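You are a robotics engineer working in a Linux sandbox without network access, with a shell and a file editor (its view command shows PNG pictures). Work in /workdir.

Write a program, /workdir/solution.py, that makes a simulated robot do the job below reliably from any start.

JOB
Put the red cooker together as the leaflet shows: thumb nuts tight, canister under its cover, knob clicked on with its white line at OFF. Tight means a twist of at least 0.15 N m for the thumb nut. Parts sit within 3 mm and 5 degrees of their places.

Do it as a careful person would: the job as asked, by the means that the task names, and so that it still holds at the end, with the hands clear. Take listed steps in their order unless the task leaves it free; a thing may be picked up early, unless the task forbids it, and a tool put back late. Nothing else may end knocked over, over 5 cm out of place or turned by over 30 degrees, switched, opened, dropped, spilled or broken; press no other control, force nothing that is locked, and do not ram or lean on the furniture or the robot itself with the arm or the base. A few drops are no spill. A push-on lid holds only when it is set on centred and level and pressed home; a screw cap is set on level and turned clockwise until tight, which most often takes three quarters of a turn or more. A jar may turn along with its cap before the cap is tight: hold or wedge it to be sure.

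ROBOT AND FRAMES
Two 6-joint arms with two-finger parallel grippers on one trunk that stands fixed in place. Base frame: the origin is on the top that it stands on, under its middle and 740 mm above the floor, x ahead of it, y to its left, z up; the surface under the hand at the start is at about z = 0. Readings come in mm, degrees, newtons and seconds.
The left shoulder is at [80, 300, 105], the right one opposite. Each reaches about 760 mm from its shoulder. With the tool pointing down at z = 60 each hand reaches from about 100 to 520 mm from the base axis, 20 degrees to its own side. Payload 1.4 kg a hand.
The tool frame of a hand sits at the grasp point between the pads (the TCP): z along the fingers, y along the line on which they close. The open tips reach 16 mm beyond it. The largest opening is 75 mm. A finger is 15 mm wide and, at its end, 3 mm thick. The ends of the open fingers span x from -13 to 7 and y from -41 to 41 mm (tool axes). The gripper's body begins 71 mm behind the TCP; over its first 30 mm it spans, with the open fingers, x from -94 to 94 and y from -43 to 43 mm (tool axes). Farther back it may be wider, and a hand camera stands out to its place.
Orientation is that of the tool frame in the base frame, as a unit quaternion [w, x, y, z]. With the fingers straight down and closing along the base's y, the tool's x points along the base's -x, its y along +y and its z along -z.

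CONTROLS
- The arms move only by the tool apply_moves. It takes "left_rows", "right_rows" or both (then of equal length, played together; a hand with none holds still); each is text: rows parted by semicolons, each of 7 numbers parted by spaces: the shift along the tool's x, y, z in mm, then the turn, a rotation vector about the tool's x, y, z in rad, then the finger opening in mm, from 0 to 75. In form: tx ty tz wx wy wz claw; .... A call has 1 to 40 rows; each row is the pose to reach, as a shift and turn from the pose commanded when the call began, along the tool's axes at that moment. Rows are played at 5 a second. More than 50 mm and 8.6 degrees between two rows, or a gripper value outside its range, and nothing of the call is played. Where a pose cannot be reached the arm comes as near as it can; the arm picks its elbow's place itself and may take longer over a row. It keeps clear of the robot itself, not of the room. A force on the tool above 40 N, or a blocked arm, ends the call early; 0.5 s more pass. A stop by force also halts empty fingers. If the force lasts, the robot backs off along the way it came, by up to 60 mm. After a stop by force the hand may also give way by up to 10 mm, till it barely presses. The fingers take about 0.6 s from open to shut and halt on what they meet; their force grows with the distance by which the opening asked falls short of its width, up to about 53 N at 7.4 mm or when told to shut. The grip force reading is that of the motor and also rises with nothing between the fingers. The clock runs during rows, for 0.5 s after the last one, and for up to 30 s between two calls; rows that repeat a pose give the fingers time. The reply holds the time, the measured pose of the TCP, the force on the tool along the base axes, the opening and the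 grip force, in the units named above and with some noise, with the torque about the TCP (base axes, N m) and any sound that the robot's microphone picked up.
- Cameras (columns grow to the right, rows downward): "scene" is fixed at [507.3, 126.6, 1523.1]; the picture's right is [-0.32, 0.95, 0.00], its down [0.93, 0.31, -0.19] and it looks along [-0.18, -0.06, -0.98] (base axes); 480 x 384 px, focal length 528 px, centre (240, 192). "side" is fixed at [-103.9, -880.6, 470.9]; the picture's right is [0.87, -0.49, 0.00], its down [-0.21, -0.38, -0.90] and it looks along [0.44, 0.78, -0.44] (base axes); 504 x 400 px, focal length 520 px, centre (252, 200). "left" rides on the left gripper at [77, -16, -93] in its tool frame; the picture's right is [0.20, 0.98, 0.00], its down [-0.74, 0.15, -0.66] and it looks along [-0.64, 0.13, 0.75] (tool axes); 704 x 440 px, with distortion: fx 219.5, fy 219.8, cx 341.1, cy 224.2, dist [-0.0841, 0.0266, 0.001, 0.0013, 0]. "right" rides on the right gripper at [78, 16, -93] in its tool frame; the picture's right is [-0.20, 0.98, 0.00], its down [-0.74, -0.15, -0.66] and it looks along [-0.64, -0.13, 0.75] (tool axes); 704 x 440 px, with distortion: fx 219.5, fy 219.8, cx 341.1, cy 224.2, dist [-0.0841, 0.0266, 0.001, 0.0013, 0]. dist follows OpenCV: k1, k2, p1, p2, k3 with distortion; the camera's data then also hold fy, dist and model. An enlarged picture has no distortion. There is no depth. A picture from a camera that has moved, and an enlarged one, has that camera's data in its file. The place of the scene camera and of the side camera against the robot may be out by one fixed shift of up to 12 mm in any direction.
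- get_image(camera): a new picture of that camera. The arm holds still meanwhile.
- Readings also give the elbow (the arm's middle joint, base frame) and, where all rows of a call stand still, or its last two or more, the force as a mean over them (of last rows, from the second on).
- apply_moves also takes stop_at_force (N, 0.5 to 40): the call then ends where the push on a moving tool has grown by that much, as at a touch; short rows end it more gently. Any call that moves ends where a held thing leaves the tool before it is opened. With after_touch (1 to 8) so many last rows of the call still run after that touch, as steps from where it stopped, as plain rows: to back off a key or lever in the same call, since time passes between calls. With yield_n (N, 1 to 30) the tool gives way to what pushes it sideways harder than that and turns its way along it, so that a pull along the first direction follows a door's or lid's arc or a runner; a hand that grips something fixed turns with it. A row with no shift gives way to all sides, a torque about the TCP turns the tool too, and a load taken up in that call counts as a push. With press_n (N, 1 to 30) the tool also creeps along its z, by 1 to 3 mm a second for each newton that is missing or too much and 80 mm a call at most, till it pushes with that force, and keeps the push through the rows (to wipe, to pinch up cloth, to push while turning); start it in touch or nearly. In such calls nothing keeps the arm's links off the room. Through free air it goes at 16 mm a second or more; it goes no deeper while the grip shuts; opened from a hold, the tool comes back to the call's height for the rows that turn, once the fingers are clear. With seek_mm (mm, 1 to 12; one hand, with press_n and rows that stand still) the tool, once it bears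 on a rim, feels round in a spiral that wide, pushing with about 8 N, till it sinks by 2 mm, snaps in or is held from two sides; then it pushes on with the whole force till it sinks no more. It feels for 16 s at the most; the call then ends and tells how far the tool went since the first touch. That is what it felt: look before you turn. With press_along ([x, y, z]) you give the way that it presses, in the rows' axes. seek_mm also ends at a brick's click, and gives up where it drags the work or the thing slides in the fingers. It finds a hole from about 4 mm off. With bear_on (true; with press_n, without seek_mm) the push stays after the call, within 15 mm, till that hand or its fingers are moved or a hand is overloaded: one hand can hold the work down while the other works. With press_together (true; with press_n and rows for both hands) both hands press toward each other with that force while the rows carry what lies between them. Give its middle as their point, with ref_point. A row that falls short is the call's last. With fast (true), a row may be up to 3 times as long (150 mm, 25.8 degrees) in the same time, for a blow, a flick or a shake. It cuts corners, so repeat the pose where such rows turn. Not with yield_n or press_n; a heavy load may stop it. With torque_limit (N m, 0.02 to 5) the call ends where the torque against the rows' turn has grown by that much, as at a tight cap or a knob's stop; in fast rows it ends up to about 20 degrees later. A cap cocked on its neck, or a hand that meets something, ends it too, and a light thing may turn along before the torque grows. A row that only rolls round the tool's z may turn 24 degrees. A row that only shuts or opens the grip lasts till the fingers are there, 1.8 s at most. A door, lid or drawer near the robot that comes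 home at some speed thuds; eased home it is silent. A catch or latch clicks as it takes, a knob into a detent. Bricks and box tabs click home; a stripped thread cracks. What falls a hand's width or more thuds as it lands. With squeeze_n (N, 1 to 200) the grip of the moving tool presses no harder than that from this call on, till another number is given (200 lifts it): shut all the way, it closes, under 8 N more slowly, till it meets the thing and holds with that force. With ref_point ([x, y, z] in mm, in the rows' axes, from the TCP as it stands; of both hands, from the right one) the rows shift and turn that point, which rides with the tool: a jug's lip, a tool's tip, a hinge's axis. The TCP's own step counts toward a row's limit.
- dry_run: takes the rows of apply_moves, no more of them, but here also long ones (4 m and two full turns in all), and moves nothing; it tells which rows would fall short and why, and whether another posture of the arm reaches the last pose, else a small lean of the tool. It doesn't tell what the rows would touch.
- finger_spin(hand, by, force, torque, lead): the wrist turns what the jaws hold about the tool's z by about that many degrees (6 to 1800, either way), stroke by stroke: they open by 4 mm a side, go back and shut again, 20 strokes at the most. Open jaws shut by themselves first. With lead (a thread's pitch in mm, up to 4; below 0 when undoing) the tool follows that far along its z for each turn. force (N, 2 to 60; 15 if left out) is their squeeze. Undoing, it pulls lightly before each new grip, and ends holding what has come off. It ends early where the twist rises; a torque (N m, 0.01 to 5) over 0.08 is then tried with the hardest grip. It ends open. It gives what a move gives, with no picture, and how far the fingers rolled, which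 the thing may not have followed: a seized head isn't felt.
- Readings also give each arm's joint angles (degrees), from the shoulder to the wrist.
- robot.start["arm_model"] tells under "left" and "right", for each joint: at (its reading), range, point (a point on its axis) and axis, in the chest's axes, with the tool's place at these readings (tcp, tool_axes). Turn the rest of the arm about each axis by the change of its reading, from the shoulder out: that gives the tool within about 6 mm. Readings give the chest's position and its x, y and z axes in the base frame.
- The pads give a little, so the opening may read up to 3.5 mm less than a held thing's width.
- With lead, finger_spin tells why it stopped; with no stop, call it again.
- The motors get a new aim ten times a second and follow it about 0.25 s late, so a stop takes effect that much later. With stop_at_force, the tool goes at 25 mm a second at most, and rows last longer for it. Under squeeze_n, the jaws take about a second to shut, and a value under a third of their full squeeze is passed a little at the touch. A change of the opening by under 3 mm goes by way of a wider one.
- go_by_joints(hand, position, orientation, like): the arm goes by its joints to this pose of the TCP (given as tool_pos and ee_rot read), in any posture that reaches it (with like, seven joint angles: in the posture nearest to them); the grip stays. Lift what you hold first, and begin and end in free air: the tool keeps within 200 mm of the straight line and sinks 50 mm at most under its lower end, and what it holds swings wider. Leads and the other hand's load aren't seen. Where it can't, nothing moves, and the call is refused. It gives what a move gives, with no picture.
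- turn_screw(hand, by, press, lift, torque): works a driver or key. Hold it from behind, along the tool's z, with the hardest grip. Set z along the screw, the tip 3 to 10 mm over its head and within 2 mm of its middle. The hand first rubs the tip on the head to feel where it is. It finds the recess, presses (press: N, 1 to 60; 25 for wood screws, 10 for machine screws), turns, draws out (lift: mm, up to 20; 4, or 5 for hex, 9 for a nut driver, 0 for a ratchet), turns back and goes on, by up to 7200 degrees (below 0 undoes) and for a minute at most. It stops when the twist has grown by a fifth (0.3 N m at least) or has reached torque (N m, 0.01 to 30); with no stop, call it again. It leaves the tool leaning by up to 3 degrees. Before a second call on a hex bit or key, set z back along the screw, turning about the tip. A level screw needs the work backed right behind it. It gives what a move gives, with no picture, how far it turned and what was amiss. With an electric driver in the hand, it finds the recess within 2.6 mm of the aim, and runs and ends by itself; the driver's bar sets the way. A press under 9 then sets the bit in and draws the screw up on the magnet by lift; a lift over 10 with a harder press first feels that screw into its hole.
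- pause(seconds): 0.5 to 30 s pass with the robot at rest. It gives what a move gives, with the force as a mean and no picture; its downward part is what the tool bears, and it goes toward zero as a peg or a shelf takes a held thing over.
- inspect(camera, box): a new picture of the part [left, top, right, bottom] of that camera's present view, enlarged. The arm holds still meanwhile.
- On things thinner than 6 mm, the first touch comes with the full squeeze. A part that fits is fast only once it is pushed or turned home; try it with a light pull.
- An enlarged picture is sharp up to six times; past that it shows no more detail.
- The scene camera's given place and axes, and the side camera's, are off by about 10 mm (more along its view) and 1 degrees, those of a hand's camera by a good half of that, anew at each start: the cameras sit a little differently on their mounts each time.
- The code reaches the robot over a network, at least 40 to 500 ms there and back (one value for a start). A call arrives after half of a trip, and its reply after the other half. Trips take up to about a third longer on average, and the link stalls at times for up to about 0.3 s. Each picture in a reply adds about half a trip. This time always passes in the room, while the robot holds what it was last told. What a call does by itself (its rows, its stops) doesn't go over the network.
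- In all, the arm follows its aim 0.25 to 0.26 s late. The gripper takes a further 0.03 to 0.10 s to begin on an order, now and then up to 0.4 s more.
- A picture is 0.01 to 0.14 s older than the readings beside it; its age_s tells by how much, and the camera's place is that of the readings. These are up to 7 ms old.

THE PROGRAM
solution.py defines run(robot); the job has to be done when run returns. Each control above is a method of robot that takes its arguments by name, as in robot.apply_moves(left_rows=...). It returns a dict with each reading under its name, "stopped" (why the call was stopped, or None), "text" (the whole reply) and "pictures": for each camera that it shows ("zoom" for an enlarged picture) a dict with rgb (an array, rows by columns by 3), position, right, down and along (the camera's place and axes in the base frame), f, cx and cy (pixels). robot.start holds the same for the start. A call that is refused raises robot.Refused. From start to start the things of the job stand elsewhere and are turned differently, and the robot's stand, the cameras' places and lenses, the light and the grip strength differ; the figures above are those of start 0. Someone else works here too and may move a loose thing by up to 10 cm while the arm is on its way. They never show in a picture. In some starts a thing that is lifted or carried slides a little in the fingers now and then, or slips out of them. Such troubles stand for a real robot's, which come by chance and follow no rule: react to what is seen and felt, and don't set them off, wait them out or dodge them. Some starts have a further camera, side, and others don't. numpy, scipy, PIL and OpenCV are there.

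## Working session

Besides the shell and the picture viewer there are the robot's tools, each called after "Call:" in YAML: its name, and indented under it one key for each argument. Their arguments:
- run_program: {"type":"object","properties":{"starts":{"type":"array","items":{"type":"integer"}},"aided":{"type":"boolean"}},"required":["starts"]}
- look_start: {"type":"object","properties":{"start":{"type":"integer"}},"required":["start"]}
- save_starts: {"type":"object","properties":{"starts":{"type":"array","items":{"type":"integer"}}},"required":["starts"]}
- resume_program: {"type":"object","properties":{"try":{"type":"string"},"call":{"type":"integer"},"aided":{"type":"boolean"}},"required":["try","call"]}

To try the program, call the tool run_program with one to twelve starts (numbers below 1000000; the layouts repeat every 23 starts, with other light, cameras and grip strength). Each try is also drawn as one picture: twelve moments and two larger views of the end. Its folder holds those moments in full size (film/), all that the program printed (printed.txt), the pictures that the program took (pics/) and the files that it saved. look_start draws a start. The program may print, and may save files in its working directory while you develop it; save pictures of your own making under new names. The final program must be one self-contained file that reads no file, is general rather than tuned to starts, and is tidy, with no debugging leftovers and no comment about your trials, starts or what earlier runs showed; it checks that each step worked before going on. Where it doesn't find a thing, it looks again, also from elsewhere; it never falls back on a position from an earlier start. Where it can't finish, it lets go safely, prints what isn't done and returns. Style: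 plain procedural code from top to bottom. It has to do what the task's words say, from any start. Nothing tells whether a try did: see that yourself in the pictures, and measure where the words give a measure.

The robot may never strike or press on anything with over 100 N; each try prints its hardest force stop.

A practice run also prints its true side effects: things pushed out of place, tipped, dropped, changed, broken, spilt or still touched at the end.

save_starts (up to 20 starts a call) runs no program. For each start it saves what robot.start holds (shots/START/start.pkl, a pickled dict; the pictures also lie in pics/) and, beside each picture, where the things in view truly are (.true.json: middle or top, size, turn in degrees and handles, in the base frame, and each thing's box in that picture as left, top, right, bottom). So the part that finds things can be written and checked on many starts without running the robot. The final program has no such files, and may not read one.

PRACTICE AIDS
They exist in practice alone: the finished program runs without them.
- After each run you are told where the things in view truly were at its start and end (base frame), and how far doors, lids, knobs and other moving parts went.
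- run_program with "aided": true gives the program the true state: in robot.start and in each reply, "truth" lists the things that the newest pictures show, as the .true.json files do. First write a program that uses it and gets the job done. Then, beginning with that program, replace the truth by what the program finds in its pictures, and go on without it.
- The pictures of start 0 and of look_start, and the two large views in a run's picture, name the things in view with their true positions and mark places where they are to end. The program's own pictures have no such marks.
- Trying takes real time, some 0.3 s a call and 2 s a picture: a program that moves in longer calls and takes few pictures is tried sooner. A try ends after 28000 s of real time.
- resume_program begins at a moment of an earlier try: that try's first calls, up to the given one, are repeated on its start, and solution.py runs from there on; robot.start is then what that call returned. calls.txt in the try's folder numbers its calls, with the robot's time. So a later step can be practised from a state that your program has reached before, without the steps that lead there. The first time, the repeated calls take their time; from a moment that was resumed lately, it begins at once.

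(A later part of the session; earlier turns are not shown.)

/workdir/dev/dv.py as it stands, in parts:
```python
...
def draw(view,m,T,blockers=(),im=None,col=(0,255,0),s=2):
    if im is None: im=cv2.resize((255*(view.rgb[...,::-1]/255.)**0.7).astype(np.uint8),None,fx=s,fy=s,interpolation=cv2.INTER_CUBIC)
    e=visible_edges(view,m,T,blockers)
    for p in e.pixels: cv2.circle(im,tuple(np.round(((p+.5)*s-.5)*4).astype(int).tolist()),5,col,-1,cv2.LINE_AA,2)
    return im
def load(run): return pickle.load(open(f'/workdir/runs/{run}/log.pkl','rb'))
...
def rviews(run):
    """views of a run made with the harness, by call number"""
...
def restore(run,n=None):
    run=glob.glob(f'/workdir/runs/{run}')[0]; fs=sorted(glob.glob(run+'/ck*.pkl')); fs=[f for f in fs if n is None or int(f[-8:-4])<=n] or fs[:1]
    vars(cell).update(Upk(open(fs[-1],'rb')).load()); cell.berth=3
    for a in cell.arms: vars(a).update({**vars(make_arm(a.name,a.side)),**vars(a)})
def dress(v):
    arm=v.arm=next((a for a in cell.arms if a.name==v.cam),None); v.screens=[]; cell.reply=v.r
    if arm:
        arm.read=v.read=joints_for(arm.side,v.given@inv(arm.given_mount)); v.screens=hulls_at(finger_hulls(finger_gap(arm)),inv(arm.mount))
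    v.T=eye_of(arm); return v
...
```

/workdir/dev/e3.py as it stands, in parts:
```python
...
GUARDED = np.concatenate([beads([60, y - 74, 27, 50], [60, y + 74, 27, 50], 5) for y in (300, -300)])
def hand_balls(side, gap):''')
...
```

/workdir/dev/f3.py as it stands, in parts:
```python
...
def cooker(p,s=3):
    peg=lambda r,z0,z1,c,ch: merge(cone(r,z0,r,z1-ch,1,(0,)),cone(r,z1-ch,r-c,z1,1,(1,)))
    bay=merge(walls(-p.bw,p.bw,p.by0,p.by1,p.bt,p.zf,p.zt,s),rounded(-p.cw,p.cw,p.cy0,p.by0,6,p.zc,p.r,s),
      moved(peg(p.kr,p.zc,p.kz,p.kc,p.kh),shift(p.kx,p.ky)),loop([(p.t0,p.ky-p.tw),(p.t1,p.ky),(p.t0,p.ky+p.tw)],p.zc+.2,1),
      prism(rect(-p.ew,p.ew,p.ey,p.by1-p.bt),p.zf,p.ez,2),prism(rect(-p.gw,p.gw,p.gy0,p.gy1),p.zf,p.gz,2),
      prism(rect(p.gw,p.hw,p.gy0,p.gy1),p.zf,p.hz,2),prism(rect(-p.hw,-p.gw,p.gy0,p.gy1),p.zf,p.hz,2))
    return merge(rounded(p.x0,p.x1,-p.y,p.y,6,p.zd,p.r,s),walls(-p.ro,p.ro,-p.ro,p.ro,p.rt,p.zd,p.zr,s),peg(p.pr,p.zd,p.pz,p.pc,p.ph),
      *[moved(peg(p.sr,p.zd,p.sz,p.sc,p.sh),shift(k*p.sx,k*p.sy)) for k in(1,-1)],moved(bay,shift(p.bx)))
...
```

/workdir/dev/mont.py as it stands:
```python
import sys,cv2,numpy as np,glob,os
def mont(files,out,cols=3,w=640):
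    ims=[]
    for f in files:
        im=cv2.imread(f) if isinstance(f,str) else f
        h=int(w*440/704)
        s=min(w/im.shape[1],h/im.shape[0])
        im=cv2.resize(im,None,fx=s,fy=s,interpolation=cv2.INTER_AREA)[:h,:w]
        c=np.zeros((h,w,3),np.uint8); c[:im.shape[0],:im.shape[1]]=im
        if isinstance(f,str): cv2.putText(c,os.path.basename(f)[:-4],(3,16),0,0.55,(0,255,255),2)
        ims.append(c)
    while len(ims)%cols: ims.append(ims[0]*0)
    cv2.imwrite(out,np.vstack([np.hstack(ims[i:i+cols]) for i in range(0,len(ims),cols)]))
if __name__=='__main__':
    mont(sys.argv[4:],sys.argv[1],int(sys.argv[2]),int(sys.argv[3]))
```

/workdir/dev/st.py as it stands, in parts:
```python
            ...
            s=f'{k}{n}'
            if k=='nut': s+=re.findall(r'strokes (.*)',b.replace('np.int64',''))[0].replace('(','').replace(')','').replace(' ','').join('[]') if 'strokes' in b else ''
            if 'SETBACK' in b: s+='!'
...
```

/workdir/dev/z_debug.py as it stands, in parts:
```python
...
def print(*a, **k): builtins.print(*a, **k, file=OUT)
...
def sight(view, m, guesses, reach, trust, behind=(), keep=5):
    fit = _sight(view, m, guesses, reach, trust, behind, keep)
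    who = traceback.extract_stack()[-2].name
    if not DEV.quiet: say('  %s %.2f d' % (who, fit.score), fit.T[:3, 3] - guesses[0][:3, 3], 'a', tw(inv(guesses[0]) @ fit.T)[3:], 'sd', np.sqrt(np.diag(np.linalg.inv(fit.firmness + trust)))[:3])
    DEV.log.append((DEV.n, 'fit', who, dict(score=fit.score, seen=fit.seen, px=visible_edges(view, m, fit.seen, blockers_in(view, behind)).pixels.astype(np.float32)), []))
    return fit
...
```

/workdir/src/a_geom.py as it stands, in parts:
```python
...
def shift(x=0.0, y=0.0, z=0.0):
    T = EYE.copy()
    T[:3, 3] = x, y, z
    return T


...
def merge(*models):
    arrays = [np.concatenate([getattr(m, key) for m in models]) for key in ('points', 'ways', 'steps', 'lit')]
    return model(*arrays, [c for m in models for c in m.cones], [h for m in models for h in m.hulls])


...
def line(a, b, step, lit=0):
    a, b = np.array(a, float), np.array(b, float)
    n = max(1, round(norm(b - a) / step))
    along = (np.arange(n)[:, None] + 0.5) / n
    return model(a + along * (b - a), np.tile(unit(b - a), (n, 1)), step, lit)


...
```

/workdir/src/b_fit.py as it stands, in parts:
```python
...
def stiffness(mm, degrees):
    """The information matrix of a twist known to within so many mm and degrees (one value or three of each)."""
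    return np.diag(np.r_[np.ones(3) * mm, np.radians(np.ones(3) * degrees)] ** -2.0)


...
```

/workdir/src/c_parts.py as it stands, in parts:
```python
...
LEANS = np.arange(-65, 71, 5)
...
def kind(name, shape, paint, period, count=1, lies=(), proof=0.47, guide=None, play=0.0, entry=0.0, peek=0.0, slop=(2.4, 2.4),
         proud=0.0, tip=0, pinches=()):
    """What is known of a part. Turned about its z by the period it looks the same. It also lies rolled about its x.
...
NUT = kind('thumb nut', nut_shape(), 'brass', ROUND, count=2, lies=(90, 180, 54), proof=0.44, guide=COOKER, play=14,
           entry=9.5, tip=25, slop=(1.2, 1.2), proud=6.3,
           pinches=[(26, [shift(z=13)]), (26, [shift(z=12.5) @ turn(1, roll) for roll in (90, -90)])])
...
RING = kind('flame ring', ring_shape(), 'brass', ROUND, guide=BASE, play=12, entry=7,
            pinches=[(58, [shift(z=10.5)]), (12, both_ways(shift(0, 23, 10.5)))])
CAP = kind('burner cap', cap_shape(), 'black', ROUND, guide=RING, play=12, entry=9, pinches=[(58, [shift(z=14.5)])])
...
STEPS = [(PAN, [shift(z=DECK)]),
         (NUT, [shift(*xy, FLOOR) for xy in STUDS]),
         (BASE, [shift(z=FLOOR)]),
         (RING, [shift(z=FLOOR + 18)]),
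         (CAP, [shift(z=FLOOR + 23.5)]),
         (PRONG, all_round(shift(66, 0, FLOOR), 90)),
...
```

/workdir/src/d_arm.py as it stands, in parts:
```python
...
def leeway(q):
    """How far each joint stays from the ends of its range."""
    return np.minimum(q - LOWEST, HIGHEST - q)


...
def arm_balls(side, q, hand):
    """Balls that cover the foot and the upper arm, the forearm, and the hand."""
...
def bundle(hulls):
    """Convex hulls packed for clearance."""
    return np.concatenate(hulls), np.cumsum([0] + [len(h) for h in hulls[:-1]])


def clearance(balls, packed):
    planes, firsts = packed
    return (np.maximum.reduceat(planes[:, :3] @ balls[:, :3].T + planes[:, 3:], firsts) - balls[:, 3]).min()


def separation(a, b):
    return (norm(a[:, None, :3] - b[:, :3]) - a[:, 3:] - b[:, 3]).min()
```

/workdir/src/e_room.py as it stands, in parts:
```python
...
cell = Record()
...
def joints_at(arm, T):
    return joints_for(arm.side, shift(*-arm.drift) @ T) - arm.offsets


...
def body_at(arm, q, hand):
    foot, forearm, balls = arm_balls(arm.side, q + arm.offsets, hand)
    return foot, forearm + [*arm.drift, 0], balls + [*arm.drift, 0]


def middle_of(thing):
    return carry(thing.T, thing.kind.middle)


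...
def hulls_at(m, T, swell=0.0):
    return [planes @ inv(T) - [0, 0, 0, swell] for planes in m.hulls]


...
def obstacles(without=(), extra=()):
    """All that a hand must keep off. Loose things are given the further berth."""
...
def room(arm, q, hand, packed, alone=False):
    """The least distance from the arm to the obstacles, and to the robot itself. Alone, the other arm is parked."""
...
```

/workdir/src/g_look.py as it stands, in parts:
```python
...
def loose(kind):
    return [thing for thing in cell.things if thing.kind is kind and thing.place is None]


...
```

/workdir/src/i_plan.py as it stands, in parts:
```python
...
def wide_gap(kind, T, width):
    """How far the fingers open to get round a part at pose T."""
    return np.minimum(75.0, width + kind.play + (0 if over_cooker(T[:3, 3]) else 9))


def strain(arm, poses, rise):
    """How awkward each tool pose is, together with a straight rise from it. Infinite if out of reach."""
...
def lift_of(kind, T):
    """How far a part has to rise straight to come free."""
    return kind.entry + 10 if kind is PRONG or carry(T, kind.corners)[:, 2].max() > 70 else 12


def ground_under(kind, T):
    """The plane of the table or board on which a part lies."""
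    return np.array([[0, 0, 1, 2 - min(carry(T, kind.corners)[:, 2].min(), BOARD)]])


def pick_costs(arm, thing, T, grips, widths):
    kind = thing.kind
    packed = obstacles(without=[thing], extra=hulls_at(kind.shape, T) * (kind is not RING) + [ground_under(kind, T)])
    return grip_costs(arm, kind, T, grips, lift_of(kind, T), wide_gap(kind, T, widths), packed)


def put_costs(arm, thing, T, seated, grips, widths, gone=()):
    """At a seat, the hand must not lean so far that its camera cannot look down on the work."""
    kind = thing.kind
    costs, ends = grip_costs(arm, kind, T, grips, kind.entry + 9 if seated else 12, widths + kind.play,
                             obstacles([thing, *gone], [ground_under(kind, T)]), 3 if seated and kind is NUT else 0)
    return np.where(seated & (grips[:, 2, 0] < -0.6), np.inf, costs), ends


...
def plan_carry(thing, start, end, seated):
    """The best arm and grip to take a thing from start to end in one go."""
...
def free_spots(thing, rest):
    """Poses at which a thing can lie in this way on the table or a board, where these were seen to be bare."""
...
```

```bash
cd /workdir/dev && cat > p10.py <<'E'
from dv import *
def why(run,n,kind,T=None,armk=0,every=1):
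    restore(run,n); th=loose(kind)[0]
    if kind is NUT: th=max(loose(kind),key=lambda t:t.T[0,3])
    if T is not None: th.T=T
    print(run,th.T[:3,3],'foot',cell.foot,'mid',cell.middle)
    arm=cell.arms[armk]; print(arm.offsets,arm.drift)
    packed = obstacles(without=[th], extra=hulls_at(kind.shape, th.T) * (kind is not RING) + [ground_under(kind, th.T)])
    H=np.split(packed[0],packed[1][1:])
    for g,w,lean in list(zip(kind.grips,kind.widths,LEANS))[::every]:
        P=th.T@kind.spins@g; s=strain(arm,P,lift_of(kind,th.T))
        if not np.isfinite(s).any():
            q=joints_at(arm,P); k=leeway(q).min(1).argmax(); print(lean,'joints',q[k]); continue
        out=[]
        for k in np.flatnonzero(np.isfinite(s)):
            q=joints_at(arm,P[k]); hand=hand_balls(arm.side,wide_gap(kind,th.T,w))
            foot,fore,balls=body_at(arm,q,hand); rf,_,rh=arm_balls(arm.side,q,arm.open_hand)
            cl=[clearance(np.r_[foot[-2:],fore,balls],bundle([h])) for h in H]
            out.append((min(room(arm,q,hand,packed,True)),s[k].round(1),q.round(),np.argmin(cl),np.round([min(cl),separation(foot,balls)+8,separation(rf,rh)+6,separation(GUARDED,rh)],1)))
        print(lean,*max(out,key=lambda o:o[0])[1:])
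if __name__=='__main__':
    why('026_start53',644,CAP,shift(178.3,293,-2.5),0)
    why('026_start55',264,NUT,None,1)
E
python3 p10.py
```

```text
026_start53 [178.3 293.   -2.5] foot 530.0 mid 213.43017008374727
[-0.53 -0.32  0.14 -2.21  0.08 -2.75] [-8.02 -3.75  0.65]
-65 1.8 [-89.  29. 156.  53.  50.  26.] 0 [-55.9 -18.3 -12.8 -49. ]
-60 1.8 [ 89.  21. 157.  54. 129. -25.] 0 [-46.8 -10.9 -11.7 -46.7]
-55 1.2 [-73.  17. 152.  58.  54.  34.] 0 [-37.3  -3.9  -5.3 -24.5]
-50 1.2 [ 73.  10. 152.  59. 124. -32.] 0 [-27.6  -6.5  -8.6 -26.5]
-45 0.7 [-59.   9. 148.  61.  60.  38.] 0 [-17.7  -6.5  -6.2 -14.5]
-40 0.4 [-48.   9. 142.  64.  65.  37.] 0 [-7.7  0.5  0.9  8.3]
-35 0.3 [ 48.   4. 143.  63. 113. -34.] 0 [ 2.3  2.2 -1.  10.8]
-30 0.2 [-36.   3. 140.  64.  72.  37.] 17 [-1.5  5.6  5.8 30.5]
-25 0.1 [ 36.  -1. 141.  63. 105. -34.] 17 [-0.7  7.3  4.6 25.5]
-20 0.1 [ 34.  -7. 143.  62. 103. -37.] 17 [-0.1  2.6 -0.2 24.8]
-15 0.1 [ 31. -12. 144.  61. 100. -41.] 17 [ 0.6 -1.9 -4.7 24.1]
-10 0.2 [ 27. -17. 146.  60.  97. -45.] 17 [ 1.5 -6.1 -8.9 23.5]
-5 0.1 [ 20. -18. 145.  59.  93. -38.] 17 [-6.1 -3.8 -4.2 27.1]
0 0.2 [ 16. -23. 147.  58.  90. -42.] 20 [-2.6 -3.9 -6.1 25.6]
5 0.3 [ -6. -26. 148.  57.  93.  41.] 41 [-5.2 -2.7 -4.  31.1]
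10 0.4 [ -1. -31. 150.  55.  95.  31.] 41 [-1.8 -7.9 -5.9 17.3]
15 0.6 [  3. -37. 152.  54.  98.  34.] 41 [  5.4 -10.8  -9.9   5.9]
20 0.9 [  7. -43. 155.  54. 102.  38.] 15 [  7.9 -12.5 -12.7  -5.6]
25 1.2 [ 13. -48. 157.  55. 106.  42.] 15 [  7.8 -15.  -14.3 -17.2]
30 1.3 [ 24. -45. 156.  59. 118.  68.] 15 [  7.9 -19.1 -18.3  -7. ]
35 3.0 [ 32. -25. 150.  69. 123. 113.] 15 [  7.7 -20.9 -19.6  14.9]
40 2.2 [ 41. -30. 153.  68. 129. 106.] 15 [  7.6 -19.7 -19.6   8.1]
45 2.3 [ 50. -38. 158.  67. 135.  99.] 2 [ -0.4 -24.2 -22.8 -21.5]
50 4.3 [ 58. -32. 158.  70. 138. 112.] 2 [-12.2 -23.6 -22.2 -21.2]
55 5.0 [ 71. -41. 164.  74. 144. 111.] 2 [-24.2 -38.9 -40.3 -49.4]
60 joints [ -90.51  -48.63  169.37   87.21   33.58 -117.14]
65 joints [ -86.49  -17.66  165.95   78.34   36.08 -137.59]
70 joints [ -93.09   -4.09  165.94   77.21   38.43 -150.03]
026_start55 [ 687.84 -371.64    3.08] foot 500.0 mid -89.95494033734015
[ 0.26 -0.33 -0.63 -2.69  1.16 -4.42] [-13.45   3.99  -1.49]
-65 joints [   7.94   73.67   47.12   25.27  146.61 -127.89]
-60 joints [   7.58   74.66   40.54   36.16  142.58 -123.67]
-55 joints [   7.09   77.22   31.24   47.16  138.32 -120.58]
-50 joints [   6.49   83.68   13.26   62.2   133.9  -118.36]
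-45 joints [   5.78   82.09    9.46   70.61  129.38 -116.8 ]
-40 joints [   4.97   80.67    5.4    78.74  124.8  -115.76]
-35 joints [-17.7   79.31   5.2   80.76  58.52 127.76]
-30 joints [-16.74  78.21   0.18  89.5   62.99 127.34]
-25 joints [   0.33   76.86    6.2    82.75  106.65 -132.05]
-20 joints [  -0.6    76.12   -0.95   94.15  102.94 -131.94]
-15 joints [  -1.55   75.58   -8.52  105.76   99.29 -132.1 ]
-10 joints [-11.16  75.16 -14.97 115.78  82.41 144.71]
-5 joints [  -4.69   74.81  -20.1   124.45   91.06 -149.34]
0 joints [  -6.34   74.78  -28.68  137.55   88.84 -165.9 ]
5 joints [ -7.25  75.05 -40.07 153.64  89.38 178.22]
10 joints [ -6.88  75.42 -50.76 149.05  87.83  -1.35]
15 joints [ -7.02  74.95 -39.08 132.86  87.29  -1.38]
20 joints [ -7.17  74.63 -27.63 116.76  86.74  -1.36]
25 joints [ -7.33  74.48 -16.49 100.79  86.18  -1.3 ]
30 joints [-7.49 74.52 -5.74 85.02 85.61 -1.19]
35 joints [-7.66 74.78  4.54 69.51 85.04 -1.03]
40 joints [-7.83 75.28 14.26 54.31 84.47 -0.81]
45 0.9 [-10.  64.  39.  39.  72. -13.] 6 [ -5.7 207.5 217.7 418.6]
50 1.6 [-13.  67.  36.  40.  58. -26.] 6 [ -2.3 208.4 218.6 426. ]
55 0.0 [-8. 51. 70.  7. 83.  0.] 16 [-13.2 221.  230.9 419.2]
60 0.0 [-8. 49. 78. -3. 82.  1.] 16 [-25.1 223.3 233.1 414.5]
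65 0.0 [ -9.  48.  84. -14.  82.   1.] 16 [-37.  224.1 233.8 400.1]
70 0.0 [ -9.  48.  90. -24.  82.   2.] 16 [-48.8 223.6 233.2 387. ]
```

View /workdir/runs/026_start55/film.png

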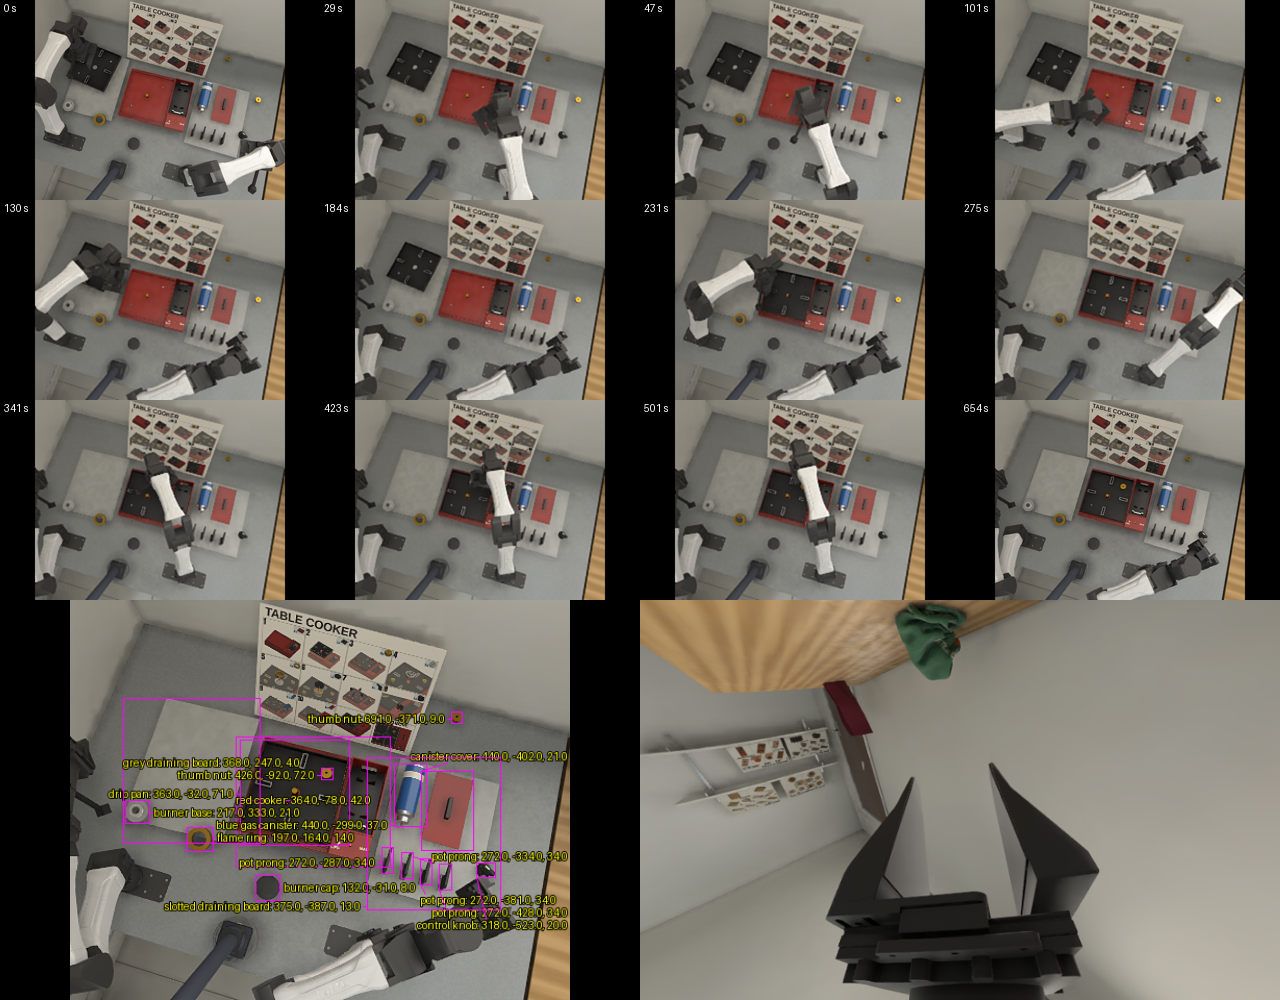

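```bash
cd /workdir && ls shots | head -30 | tr '\n' ' '; python3 - <<'E'
import json,glob,pickle
for s in range(23):
    T={}
    for f in glob.glob(f'shots/{s}/pics/*.true.json')+glob.glob(f'shots/{s}/*.true.json'):
        d=json.load(open(f))
        for t in (d if isinstance(d,list) else d.get('things',[])): T[t['name']]=t
    c=T.get('red cooker'); l=T.get('cooker leaflet')
    print(s, c and (c['centre'],c['yaw']), l and (l['centre'],l['size'],l['yaw']))
E
```

```text
0 1 10 11 12 13 14 15 16 17 18 19 2 20 21 22 3 4 5 6 7 8 9 0 ([385.0, 38.0, 42.0], -92.0) None
1 ([395.0, 238.0, 42.0], -90.0) ([650.0, 233.0, 133.0], [420.0, 193.0, 265.0], -90.0)
2 ([343.0, 21.0, 42.0], -89.0) None
3 ([266.0, 35.0, 42.0], 4.0) None
4 ([391.0, 138.0, 42.0], -94.0) None
5 ([359.0, 21.0, 42.0], 7.0) None
6 ([365.0, 40.0, 42.0], -87.0) None
7 ([397.0, 226.0, 42.0], -92.0) ([643.0, 256.0, 133.0], [420.0, 193.0, 265.0], -90.0)
8 ([345.0, 33.0, 42.0], 18.0) None
9 ([364.0, -77.0, 42.0], -88.0) None
10 ([372.0, 75.0, 42.0], -89.0) None
11 ([395.0, 136.0, 42.0], -87.0) None
12 ([388.0, 26.0, 42.0], -90.0) None
13 ([383.0, 129.0, 42.0], -94.0) None
14 ([360.0, 27.0, 42.0], -91.0) None
15 ([394.0, 90.0, 42.0], -87.0) None
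16 ([358.0, 27.0, 42.0], -93.0) None
17 ([401.0, 27.0, 42.0], -94.0) None
18 ([369.0, 236.0, 42.0], -91.0) ([629.0, 220.0, 133.0], [420.0, 193.0, 265.0], -90.0)
19 ([406.0, 126.0, 42.0], -92.0) None
20 ([375.0, 133.0, 42.0], -90.0) None
21 ([374.0, 146.0, 42.0], -89.0) None
22 ([387.0, 140.0, 42.0], -90.0) None
```

```bash
cd /workdir && cat src/a_geom.py | sed -n 95,209p; cat src/b_fit.py
```

```text
# (1 or -1) if its left or right side is known to be the brighter one.

def model(points=(), ways=(), steps=0.0, lit=0.0, cones=(), hulls=()):
    points = np.reshape(points, (-1, 3))
    each = np.ones(len(points))
    return Record(points=points, ways=np.reshape(ways, (-1, 3)), steps=steps * each, lit=lit * each,
                  cones=list(cones), hulls=list(hulls))


def merge(*models):
    arrays = [np.concatenate([getattr(m, key) for m in models]) for key in ('points', 'ways', 'steps', 'lit')]
    return model(*arrays, [c for m in models for c in m.cones], [h for m in models for h in m.hulls])


def moved(m, T):
    back = inv(T)
    return model(carry(T, m.points), m.ways @ T[:3, :3].T, m.steps, m.lit,
                 [(T @ c[0], *c[1:]) for c in m.cones], [h @ back for h in m.hulls])


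def portion(m, keep):
    """The model with only those edges whose points pass the test."""
    k = keep(m.points)
    return model(m.points[k], m.ways[k], m.steps[k], m.lit[k], [c for c in m.cones if keep(c[0][None, :3, 3])[0]], m.hulls)


def line(a, b, step, lit=0):
    a, b = np.array(a, float), np.array(b, float)
    n = max(1, round(norm(b - a) / step))
    along = (np.arange(n)[:, None] + 0.5) / n
    return model(a + along * (b - a), np.tile(unit(b - a), (n, 1)), step, lit)


def loop(outline, z, step, lit=0):
    return merge(*[line([*a, z], [*b, z], step, lit) for a, b in zip(outline, np.roll(outline, -1, 0))])


def solid(outline, z0, z1):
    """A prism without edges, over a convex outline that runs counter-clockwise."""
    a = np.array(outline, float)
    out = unit(np.roll(a, -1, 0) - a) @ [[0, -1], [1, 0]]
    sides = np.c_[out, np.zeros(len(a)), -(out * a).sum(1)]
    return model(hulls=[np.r_[sides, [[0, 0, 1, -z1], [0, 0, -1, z0]]]])


def cage(outline, z0, z1, step):
    return merge(loop(outline, z0, step), loop(outline, z1, step), *[line([*p, z0], [*p, z1], step) for p in outline])


def prism(outline, z0, z1, step):
    return merge(solid(outline, z0, z1), cage(outline, z0, z1, step))


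def rect(x0, x1, y0, y1):
    return [(x0, y0), (x1, y0), (x1, y1), (x0, y1)]


def walls(x0, x1, y0, y1, thick, z0, z1, step):
    """Four walls inside a rectangle."""
    inner = x0 + thick, x1 - thick, y0 + thick, y1 - thick
    sides = (x0, inner[0], y0, y1), (inner[1], x1, y0, y1), (x0, x1, y0, inner[2]), (x0, x1, inner[3], y1)
    return merge(cage(rect(x0, x1, y0, y1), z0, z1, step), cage(rect(*inner), z0, z1, step),
                 *[solid(rect(*side), z0, z1) for side in sides])


def circle(r, z, step):
    n = max(8, round(2 * np.pi * r / step))
    a = np.arange(n) * 2 * np.pi / n
    return model(np.c_[r * np.cos(a), r * np.sin(a), np.full(n, z)], np.c_[-np.sin(a), np.cos(a), np.zeros(n)], step)


def cone(r0, z0, r1, z1, step, rims=(0, 1)):
    a = np.arange(20) * np.pi / 10
    slope = (r1 - r0) / (z1 - z0)
    sides = np.c_[np.cos(a), np.sin(a), np.full(20, -slope), np.full(20, slope * z0 - 0.987 * r0)]
    body = model(cones=[(EYE, r0, z0, r1, z1, step)], hulls=[np.r_[sides, [[0, 0, 1, -z1], [0, 0, -1, z0]]]])
    return merge(body, *[circle(*((r0, z0), (r1, z1))[k], step) for k in rims])


def hull(points):
    return model(hulls=[np.unique(ConvexHull(points).equations.round(6), axis=0)])


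def rounded(x0, x1, y0, y1, z0, z1, r, step):
    """A box with rounded edges: these show only where they form its outline."""
    middle, half = np.array([x0 + x1, y0 + y1, z0 + z1]) / 2, np.array([x1 - x0, y1 - y0, z1 - z0]) / 2 - r
    signs = np.array([[x, y, z] for x in (-1, 1) for y in (-1, 1) for z in (-1, 1)])
    box = hull([middle + s * (half + r * axis) for s in signs for axis in np.eye(3)])
    box.cones = [(shift(*(middle + s * half)) @ swing(UP, np.eye(3)[k]), r, 0, r, 2 * half[k], step)
                 for k in range(3) for s in signs if s[k] < 0 and (k == 2 or s[2] > 0)]
    return box


def edges_from(m, eye):
    """The model's sharp edges together with its cones' outlines as seen from the eye."""
    lines = [m]
    for T, r0, z0, r1, z1, step in m.cones:
        x, y, z = carry(inv(T), eye)
        ratio = (r0 + (r1 - r0) * (z - z0) / (z1 - z0)) / max(np.hypot(x, y), 1e-6)
        if abs(ratio) < 1:
            for a in np.arctan2(y, x) + np.arccos(ratio) * np.array([1, -1]):
                ends = carry(T, [[r * np.cos(a), r * np.sin(a), h] for r, h in ((r0, z0), (r1, z1))])
                lines.append(line(*ends, step))
    return merge(*lines)


def hidden(hulls, points, eye, skin=0.15):
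    """Which points lie behind one of the hulls."""
    out = np.zeros(len(points), bool)
    for planes in hulls:
        a = planes[:, :3] @ points.T + planes[:, 3:] + skin
        b = (planes[:, :3] @ eye + planes[:, 3] + skin)[:, None]
        t = a / (a - b + 1e-12)
        out |= np.where(a > b, t, 0).max(0, initial=0) < np.where(a <= b, t, 1).min(0, initial=1)
    return out


# ---------------------------------------------------------------- pictures and model fitting

def make_view(picture):
    """A picture without distortion, with the camera's pose as the robot gives it."""
    T = shift(*picture['position'])
    T[:3, :3] = Rotation.from_matrix(np.c_[picture['right'], picture['down'], picture['along']]).as_matrix()
    rgb = np.ascontiguousarray(picture['rgb'])
    return Record(rgb=rgb, T=T, f=picture['f'], centre=np.array([picture['cx'], picture['cy']]) - 0.5,
                  size=np.array(rgb.shape[1::-1]), slopes={})


def project(view, points):
    """Pixels of points given in the camera's frame."""
    return view.centre + view.f * points[..., :2] / np.maximum(points[..., 2:], 1e-3)


def slopes(view, blur):
    """Per pixel: the colour gradient's outer product in units of the grain, and the brightness gradient."""
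    if blur not in view.slopes:
        smooth = cv2.GaussianBlur(np.sqrt(view.rgb.astype(np.float32) + 4), (0, 0), blur)
        gx, gy = cv2.Scharr(smooth, -1, 1, 0), cv2.Scharr(smooth, -1, 0, 1)
        ones = np.ones((1, 3), np.float32)
        tensor = cv2.merge([cv2.transform(a * b, ones) for a, b in ((gx, gx), (gx, gy), (gy, gy))])
        grain = np.median(tensor[::3, ::3, 0] + tensor[::3, ::3, 2]) + (0.6 / blur) ** 2
        view.slopes[blur] = tensor / np.float32(grain), cv2.merge([cv2.transform(g, ones) for g in (gx, gy)])
    return view.slopes[blur]


def edge_strength(view, blur, pixels, normals, lit):
    """How steep the picture is across each normal at the pixels, and how well that marks an edge (0 to 1)."""
    t, g = [cv2.remap(layer, pixels.astype(np.float32), None, cv2.INTER_LINEAR) for layer in slopes(view, blur)]
    nx, ny = normals[:, :1].astype(np.float32), normals[:, 1:].astype(np.float32)
    across = np.maximum(t[..., 0] * nx * nx + 2 * t[..., 1] * nx * ny + t[..., 2] * ny * ny, 0)
    aligned = np.square(np.square(across / (t[..., 0] + t[..., 2] + 1e-6)))
    right_way = lit[:, None] * (g[..., 0] * nx + g[..., 1] * ny) <= 0
    return np.sqrt(across), across / (across + 25) * aligned * right_way


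def visible_edges(view, m, T, blockers=()):
    """The edge points of a model at pose T in the camera's frame that show, past the blockers' hulls."""
    eye = inv(T)[:3, 3]
    e = edges_from(m, eye)
    seen = carry(T, e.points)
    pixels = project(view, seen)
    along = project(view, seen + 0.1 * e.ways @ T[:3, :3].T) - pixels
    k = np.flatnonzero((seen[:, 2] > 25) & (pixels > 3).all(1) & (pixels < view.size - 4).all(1))
    k = k[~hidden(m.hulls, e.points[k], eye)]
    k = k[~hidden(blockers, seen[k], np.zeros(3))]
    return Record(points=e.points[k], pixels=pixels[k], normals=unit(along[k]) @ [[0, 1], [-1, 0]],
                  weights=np.minimum(1, 10 * norm(along[k]) * e.steps[k] / 4), lit=e.lit[k])


def edge_peaks(view, edges, reach, blur):
    """The best few edges in the picture across each model edge: their offsets in pixels and their worth."""
    spacing = max(1.0, blur * 0.7)
    offsets = np.arange(-np.ceil(reach / spacing) - 1, np.ceil(reach / spacing) + 2) * spacing
    steep, worth = edge_strength(view, blur, edges.pixels[:, None] + offsets[:, None] * edges.normals[:, None],
                                 edges.normals, edges.lit)
    before, here, after = steep[:, :-2], steep[:, 1:-1], steep[:, 2:]
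    worth = worth[:, 1:-1] * ((here > before) & (here >= after))
    places = offsets[1:-1] + spacing * np.clip(0.5 * (after - before) / (2 * here - before - after + 1e-6), -1, 1)
    best = np.argsort(-worth, axis=1)[:, :4]
    return np.take_along_axis(places, best, 1), np.take_along_axis(worth, best, 1)


def match(view, m, T, blockers=(), reach=1.5):
    """The share of the model's visible edges that the picture confirms, and their length."""
    edges = visible_edges(view, m, T, blockers)
    if len(edges.points) < 8:
        return 0.0, 0.0
    places, worth = edge_peaks(view, edges, 2 * reach, 1.2)
    return np.average((worth * np.exp(-0.5 * (places / reach) ** 2)).max(1), weights=edges.weights, returned=True)


def slide(view, m, T, reach, blockers=(), count=1):
    """Swing the model about the camera, by up to reach pixels, to where its edges match best."""
    edges = visible_edges(view, m, T, blockers)
    if len(edges.points) < 8:
        return [(0.0, T)]
    blur = 1.2 if reach <= 24 else 2.0 if reach <= 60 else 3.5
    grid = np.arange(-(reach // (1.3 * blur)), reach // (1.3 * blur) + 1) * 1.3 * blur
    shifts = np.stack(np.meshgrid(grid, grid), -1).reshape(-1, 2)
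    k = np.unique(np.linspace(0, len(edges.points) - 1, 250).astype(int))
    worth = edge_strength(view, blur, edges.pixels[k, None] + shifts, edges.normals[k], edges.lit[k])[1]
    scores = (edges.weights[k] @ worth / edges.weights[k].sum()).reshape(len(grid), -1)
    peaks = np.where(scores >= cv2.dilate(scores, np.ones((3, 3))), scores, 0).ravel()
    middle = edges.pixels.mean(0) - view.centre
    return [(peaks[i], swing(np.r_[middle, view.f], np.r_[middle + shifts[i], view.f]) @ T)
            for i in np.argsort(-peaks)[:count]]


def stiffness(mm, degrees):
    """The information matrix of a twist known to within so many mm and degrees (one value or three of each)."""
    return np.diag(np.r_[np.ones(3) * mm, np.radians(np.ones(3) * degrees)] ** -2.0)


def refine(view, m, T, reaches=(12, 6, 3), blockers=(), prior=None, trust=None):
    """Fit the model's pose in the camera's frame to the edges. Gives the pose and its information matrix."""
    prior = T if prior is None else prior
    trust = stiffness(20, 10) if trust is None else trust
    normal_matrix = np.zeros((6, 6))
    for reach in reaches:
        edges = visible_edges(view, m, T, blockers)
        if len(edges.points) < 8:
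            break
        places, worth = edge_peaks(view, edges, reach, 2.0 if reach > 8 else 1.2)
        for spread in reach * np.array([0.6, 0.5, 0.4, 0.33, 0.28]):
            seen = carry(T, edges.points)
            misses = places - ((project(view, seen) - edges.pixels) * edges.normals).sum(1)[:, None]
            votes = worth * np.exp(-0.5 * (misses / spread) ** 2)
            total = votes.sum(1)
            miss = (votes * misses).sum(1) / (total + 1e-9)
            weight = edges.weights * total / (total + 0.25) / (1.5 + spread) ** 2
            pull = view.f / seen[:, 2:] * np.c_[edges.normals, -(edges.normals * seen[:, :2]).sum(1) / seen[:, 2]]
            pull = pull @ T[:3, :3]
            J = np.c_[pull, np.cross(edges.points, pull)]
            normal_matrix = J.T @ (J * weight[:, None])
            T = T @ from_twist(np.linalg.solve(normal_matrix + trust,
                                               J.T @ (weight * miss) + trust @ to_twist(inv(T) @ prior)))
    return T, normal_matrix
```

```bash
cd /workdir/dev && cat > p11.py <<'E'
from dv import *
C=[[0,-210,1],[193,-210,265],[193,210,265],[0,210,1]]
CARD=merge(*[line(a,b,6) for a,b in zip(C,C[1:]+C[:1])])
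ims=[]
for run in sorted(glob.glob('/workdir/runs/026_*'))+sorted(glob.glob('/workdir/runs/020_*'))[:0]:
    run=os.path.basename(run); L,V=rviews(run); restore(run,0)
    v=[v for v in V.values() if v.cam=='scene' and v.n>40 and v.f<900][0]; dress(v)
    y=middle_of(cell.cooker)[1]
    fit=sight(v,CARD,[shift(530,y)],70,stiffness((50,50,1),0.2))
    print(run,int(run.split('t')[-1])%23,v.n,v.size,'%.2f %.0f'%(fit.score,fit.length),fit.T[:3,3]+[96.5,0,0],'cooker y %.0f'%y,'old foot',cell.foot,'%.0f'%cell.middle)
    ims.append(cv2.resize(draw(v,CARD,fit.seen,s=1),(500,400)))
cv2.imwrite('/workdir/tmp/a.png',np.vstack([np.hstack(ims[k:k+4]) for k in (0,4,8)]))
E
python3 p11.py
```

```text
026_start46 0 63 [480 384] 0.55 124 [632.65  32.42   0.12] cooker y 37 old foot 500.0 42
026_start47 1 63 [480 384] 0.51 124 [629.59 237.53   0.01] cooker y 239 old foot 515.3031881102174 248
026_start48 2 63 [480 384] 0.75 79 [602.94  33.62   0.06] cooker y 22 old foot 500.0 1
026_start51 5 63 [480 384] 0.52 124 [618.22  32.5    0.02] cooker y 25 old foot 530.0 26
026_start53 7 63 [480 384] 0.54 114 [620.59 256.57  -0.01] cooker y 226 old foot 530.0 213
026_start54 8 62 [480 384] 0.83 57 [656.73  41.46   0.  ] cooker y 38 old foot 524.5311107534508 15
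026_start55 9 63 [480 384] 0.58 145 [609.22 -67.72  -0.16] cooker y -78 old foot 500.0 -90
026_start58 12 63 [480 384] 0.59 98 [633.2   30.41  -0.1 ] cooker y 25 old foot 530.0 14
026_start60 14 63 [480 384] 0.73 72 [656.69  48.22   0.13] cooker y 27 old foot 530.0 10
026_start63 17 63 [480 384] 0.56 98 [654.06  35.76  -0.01] cooker y 26 old foot 530.0 39
026_start65 19 63 [480 384] 0.67 82 [656.54 136.48   0.01] cooker y 124 old foot 530.0 125
026_start67 21 63 [480 384] 0.50 96 [653.04 136.1    0.1 ] cooker y 146 old foot 517.1582536266772 154
```

View /workdir/tmp/a.png

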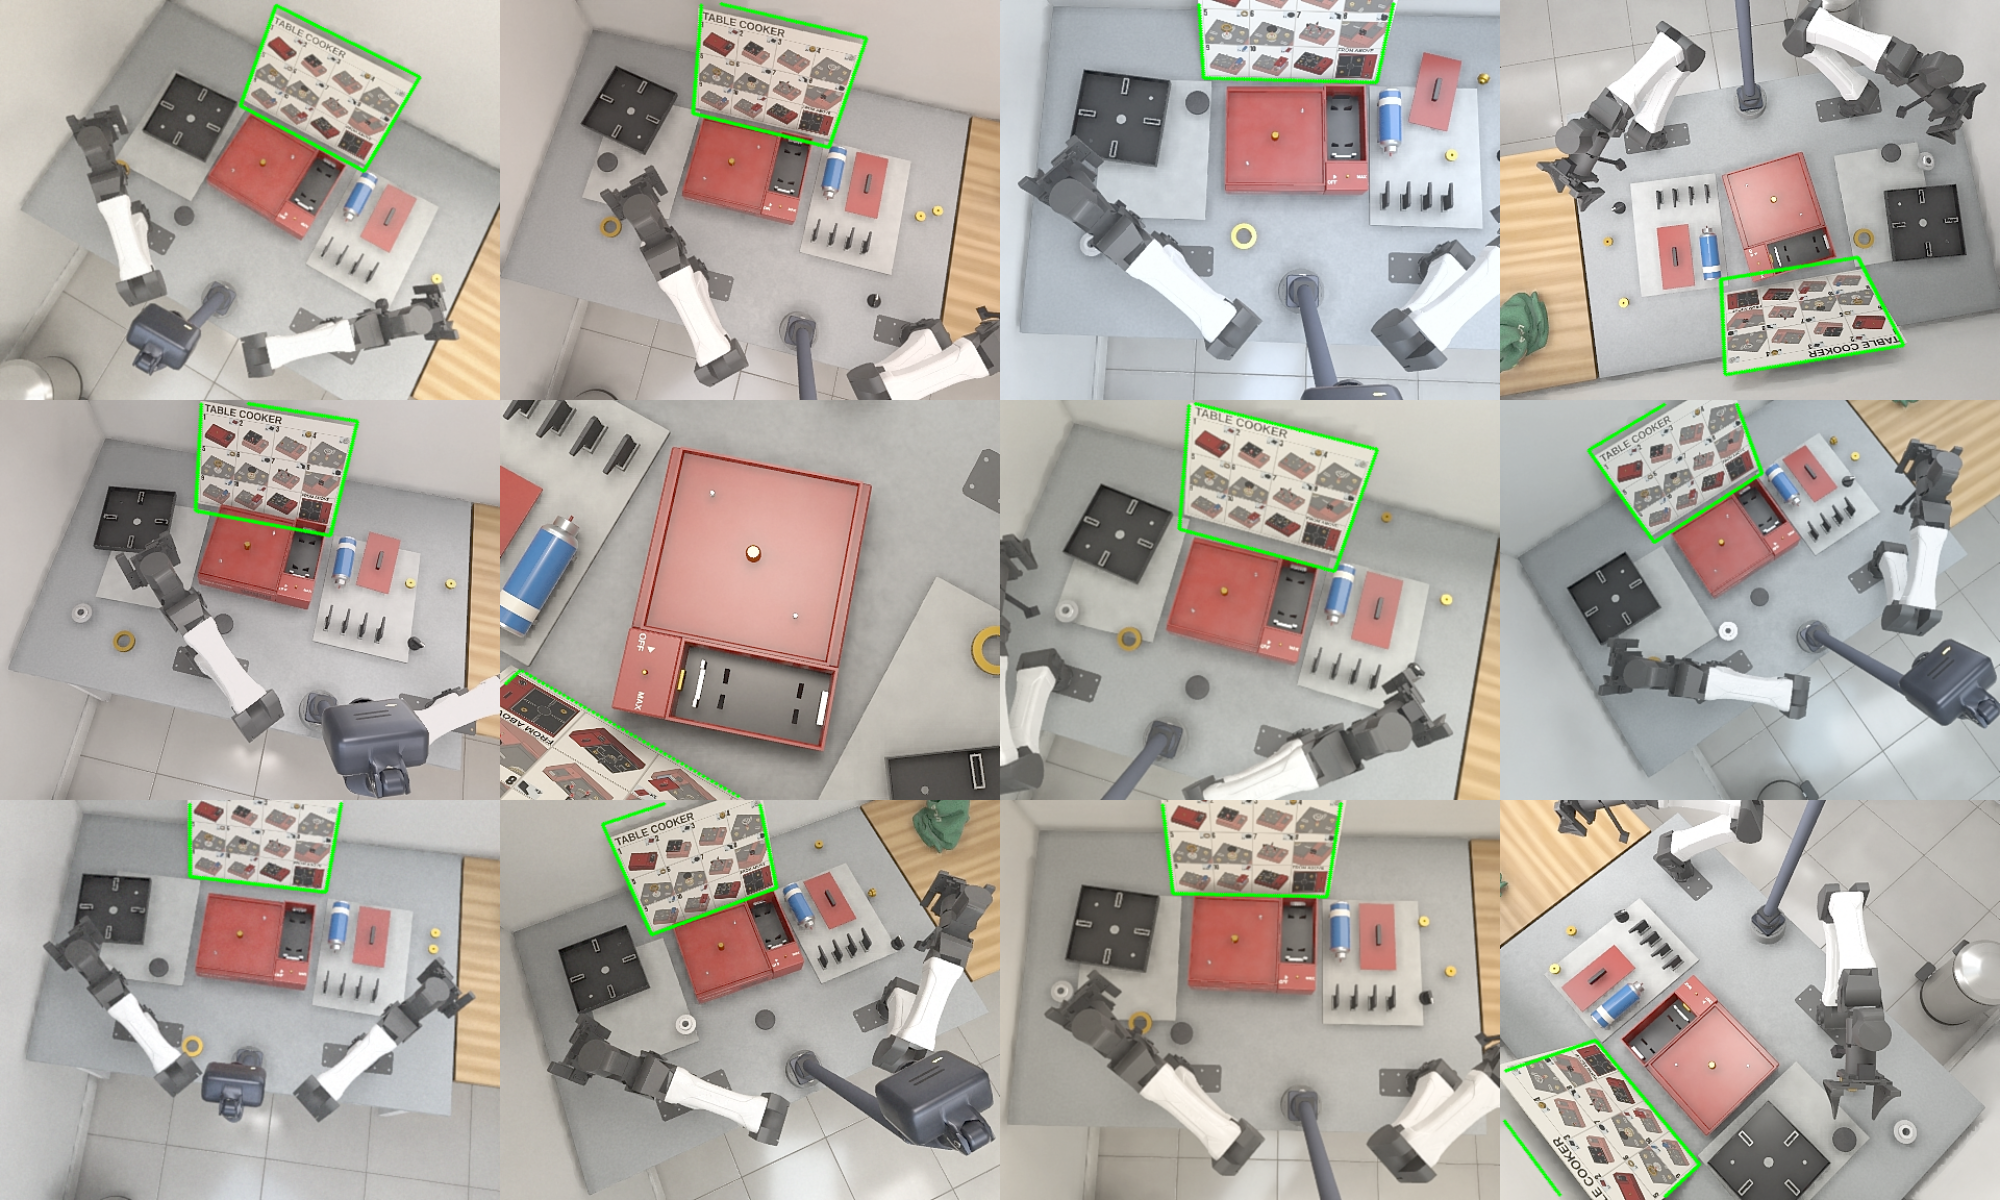

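```bash
cd /workdir/dev && cat > p12.py <<'E'
from dv import *
restore('026_start53',654); th=loose(CAP)[0]; print(th.T)
kind=CAP; goal=cell.cooker.T@STEPS[4][1][0]
picks = np.array([pick_costs(arm, th, th.T, kind.grips, kind.widths)[0] for arm in cell.arms]); print(dict(zip(LEANS,picks[0].round(1))))
print(dict(zip(LEANS,put_costs(cell.arms[0], th, goal, True, kind.grips, kind.widths)[0].round(1))))
S=free_spots(th,kind.rests[0]); print([T[:2,3].round().tolist() for T in S])
for T in S:
    p=plan_carry(th,th.T,T,False)
    if p.cost<1e9: print(T[:2,3],p.cost)
E
python3 p12.py | sed 's/np.int64//g; s/np.float64//g'
```

```text
[[  0.19   0.98   0.01 176.78]
 [ -0.98   0.19  -0.   294.67]
 [ -0.01  -0.     1.    -3.35]
 [  0.     0.     0.     1.  ]]
{(-65): (inf), (-60): (inf), (-55): (inf), (-50): (inf), (-45): (inf), (-40): (inf), (-35): (inf), (-30): (inf), (-25): (inf), (-20): (inf), (-15): (inf), (-10): (inf), (-5): (inf), (0): (inf), (5): (inf), (10): (inf), (15): (inf), (20): (inf), (25): (inf), (30): (inf), (35): (inf), (40): (inf), (45): (inf), (50): (inf), (55): (inf), (60): (inf), (65): (inf), (70): (inf)}
{(-65): (inf), (-60): (inf), (-55): (inf), (-50): (inf), (-45): (inf), (-40): (inf), (-35): (1.7), (-30): (0.4), (-25): (0.3), (-20): (0.2), (-15): (0.1), (-10): (0.0), (-5): (0.0), (0): (0.1), (5): (0.0), (10): (0.0), (15): (0.0), (20): (0.0), (25): (0.0), (30): (0.0), (35): (0.0), (40): (inf), (45): (inf), (50): (inf), (55): (inf), (60): (inf), (65): (inf), (70): (inf)}
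[[130.0, -13.0], [130.0, 47.0], [130.0, 77.0], [130.0, 107.0], [130.0, 137.0], [130.0, 527.0], [130.0, 557.0], [130.0, 737.0], [160.0, 107.0], [160.0, 137.0], [160.0, 167.0], [160.0, 737.0], [190.0, 107.0], [190.0, 137.0], [190.0, 167.0], [190.0, 737.0], [220.0, 737.0], [250.0, 497.0], [250.0, 527.0], [250.0, 557.0], [250.0, 587.0], [250.0, 617.0], [250.0, 737.0], [280.0, 497.0], [280.0, 527.0], [280.0, 557.0], [280.0, 587.0], [280.0, 617.0], [280.0, 737.0], [310.0, 497.0], [310.0, 527.0], [310.0, 557.0], [310.0, 587.0], [310.0, 617.0], [310.0, 737.0], [340.0, -283.0], [340.0, 497.0], [340.0, 527.0], [340.0, 557.0], [340.0, 587.0], [340.0, 617.0], [340.0, 737.0], [370.0, -283.0], [370.0, 467.0], [370.0, 497.0], [370.0, 527.0], [370.0, 557.0], [370.0, 617.0], [370.0, 737.0], [400.0, -283.0], [400.0, 467.0], [400.0, 497.0], [400.0, 527.0], [400.0, 557.0], [400.0, 587.0], [400.0, 617.0], [400.0, 737.0], [430.0, -283.0], [430.0, 467.0], [430.0, 497.0], [430.0, 527.0], [430.0, 557.0], [430.0, 587.0], [430.0, 617.0], [430.0, 737.0], [460.0, -283.0], [460.0, 467.0], [460.0, 497.0], [460.0, 527.0], [460.0, 557.0], [460.0, 587.0], [460.0, 617.0], [460.0, 737.0], [490.0, -283.0], [490.0, 737.0], [520.0, -283.0], [520.0, 737.0]]
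```

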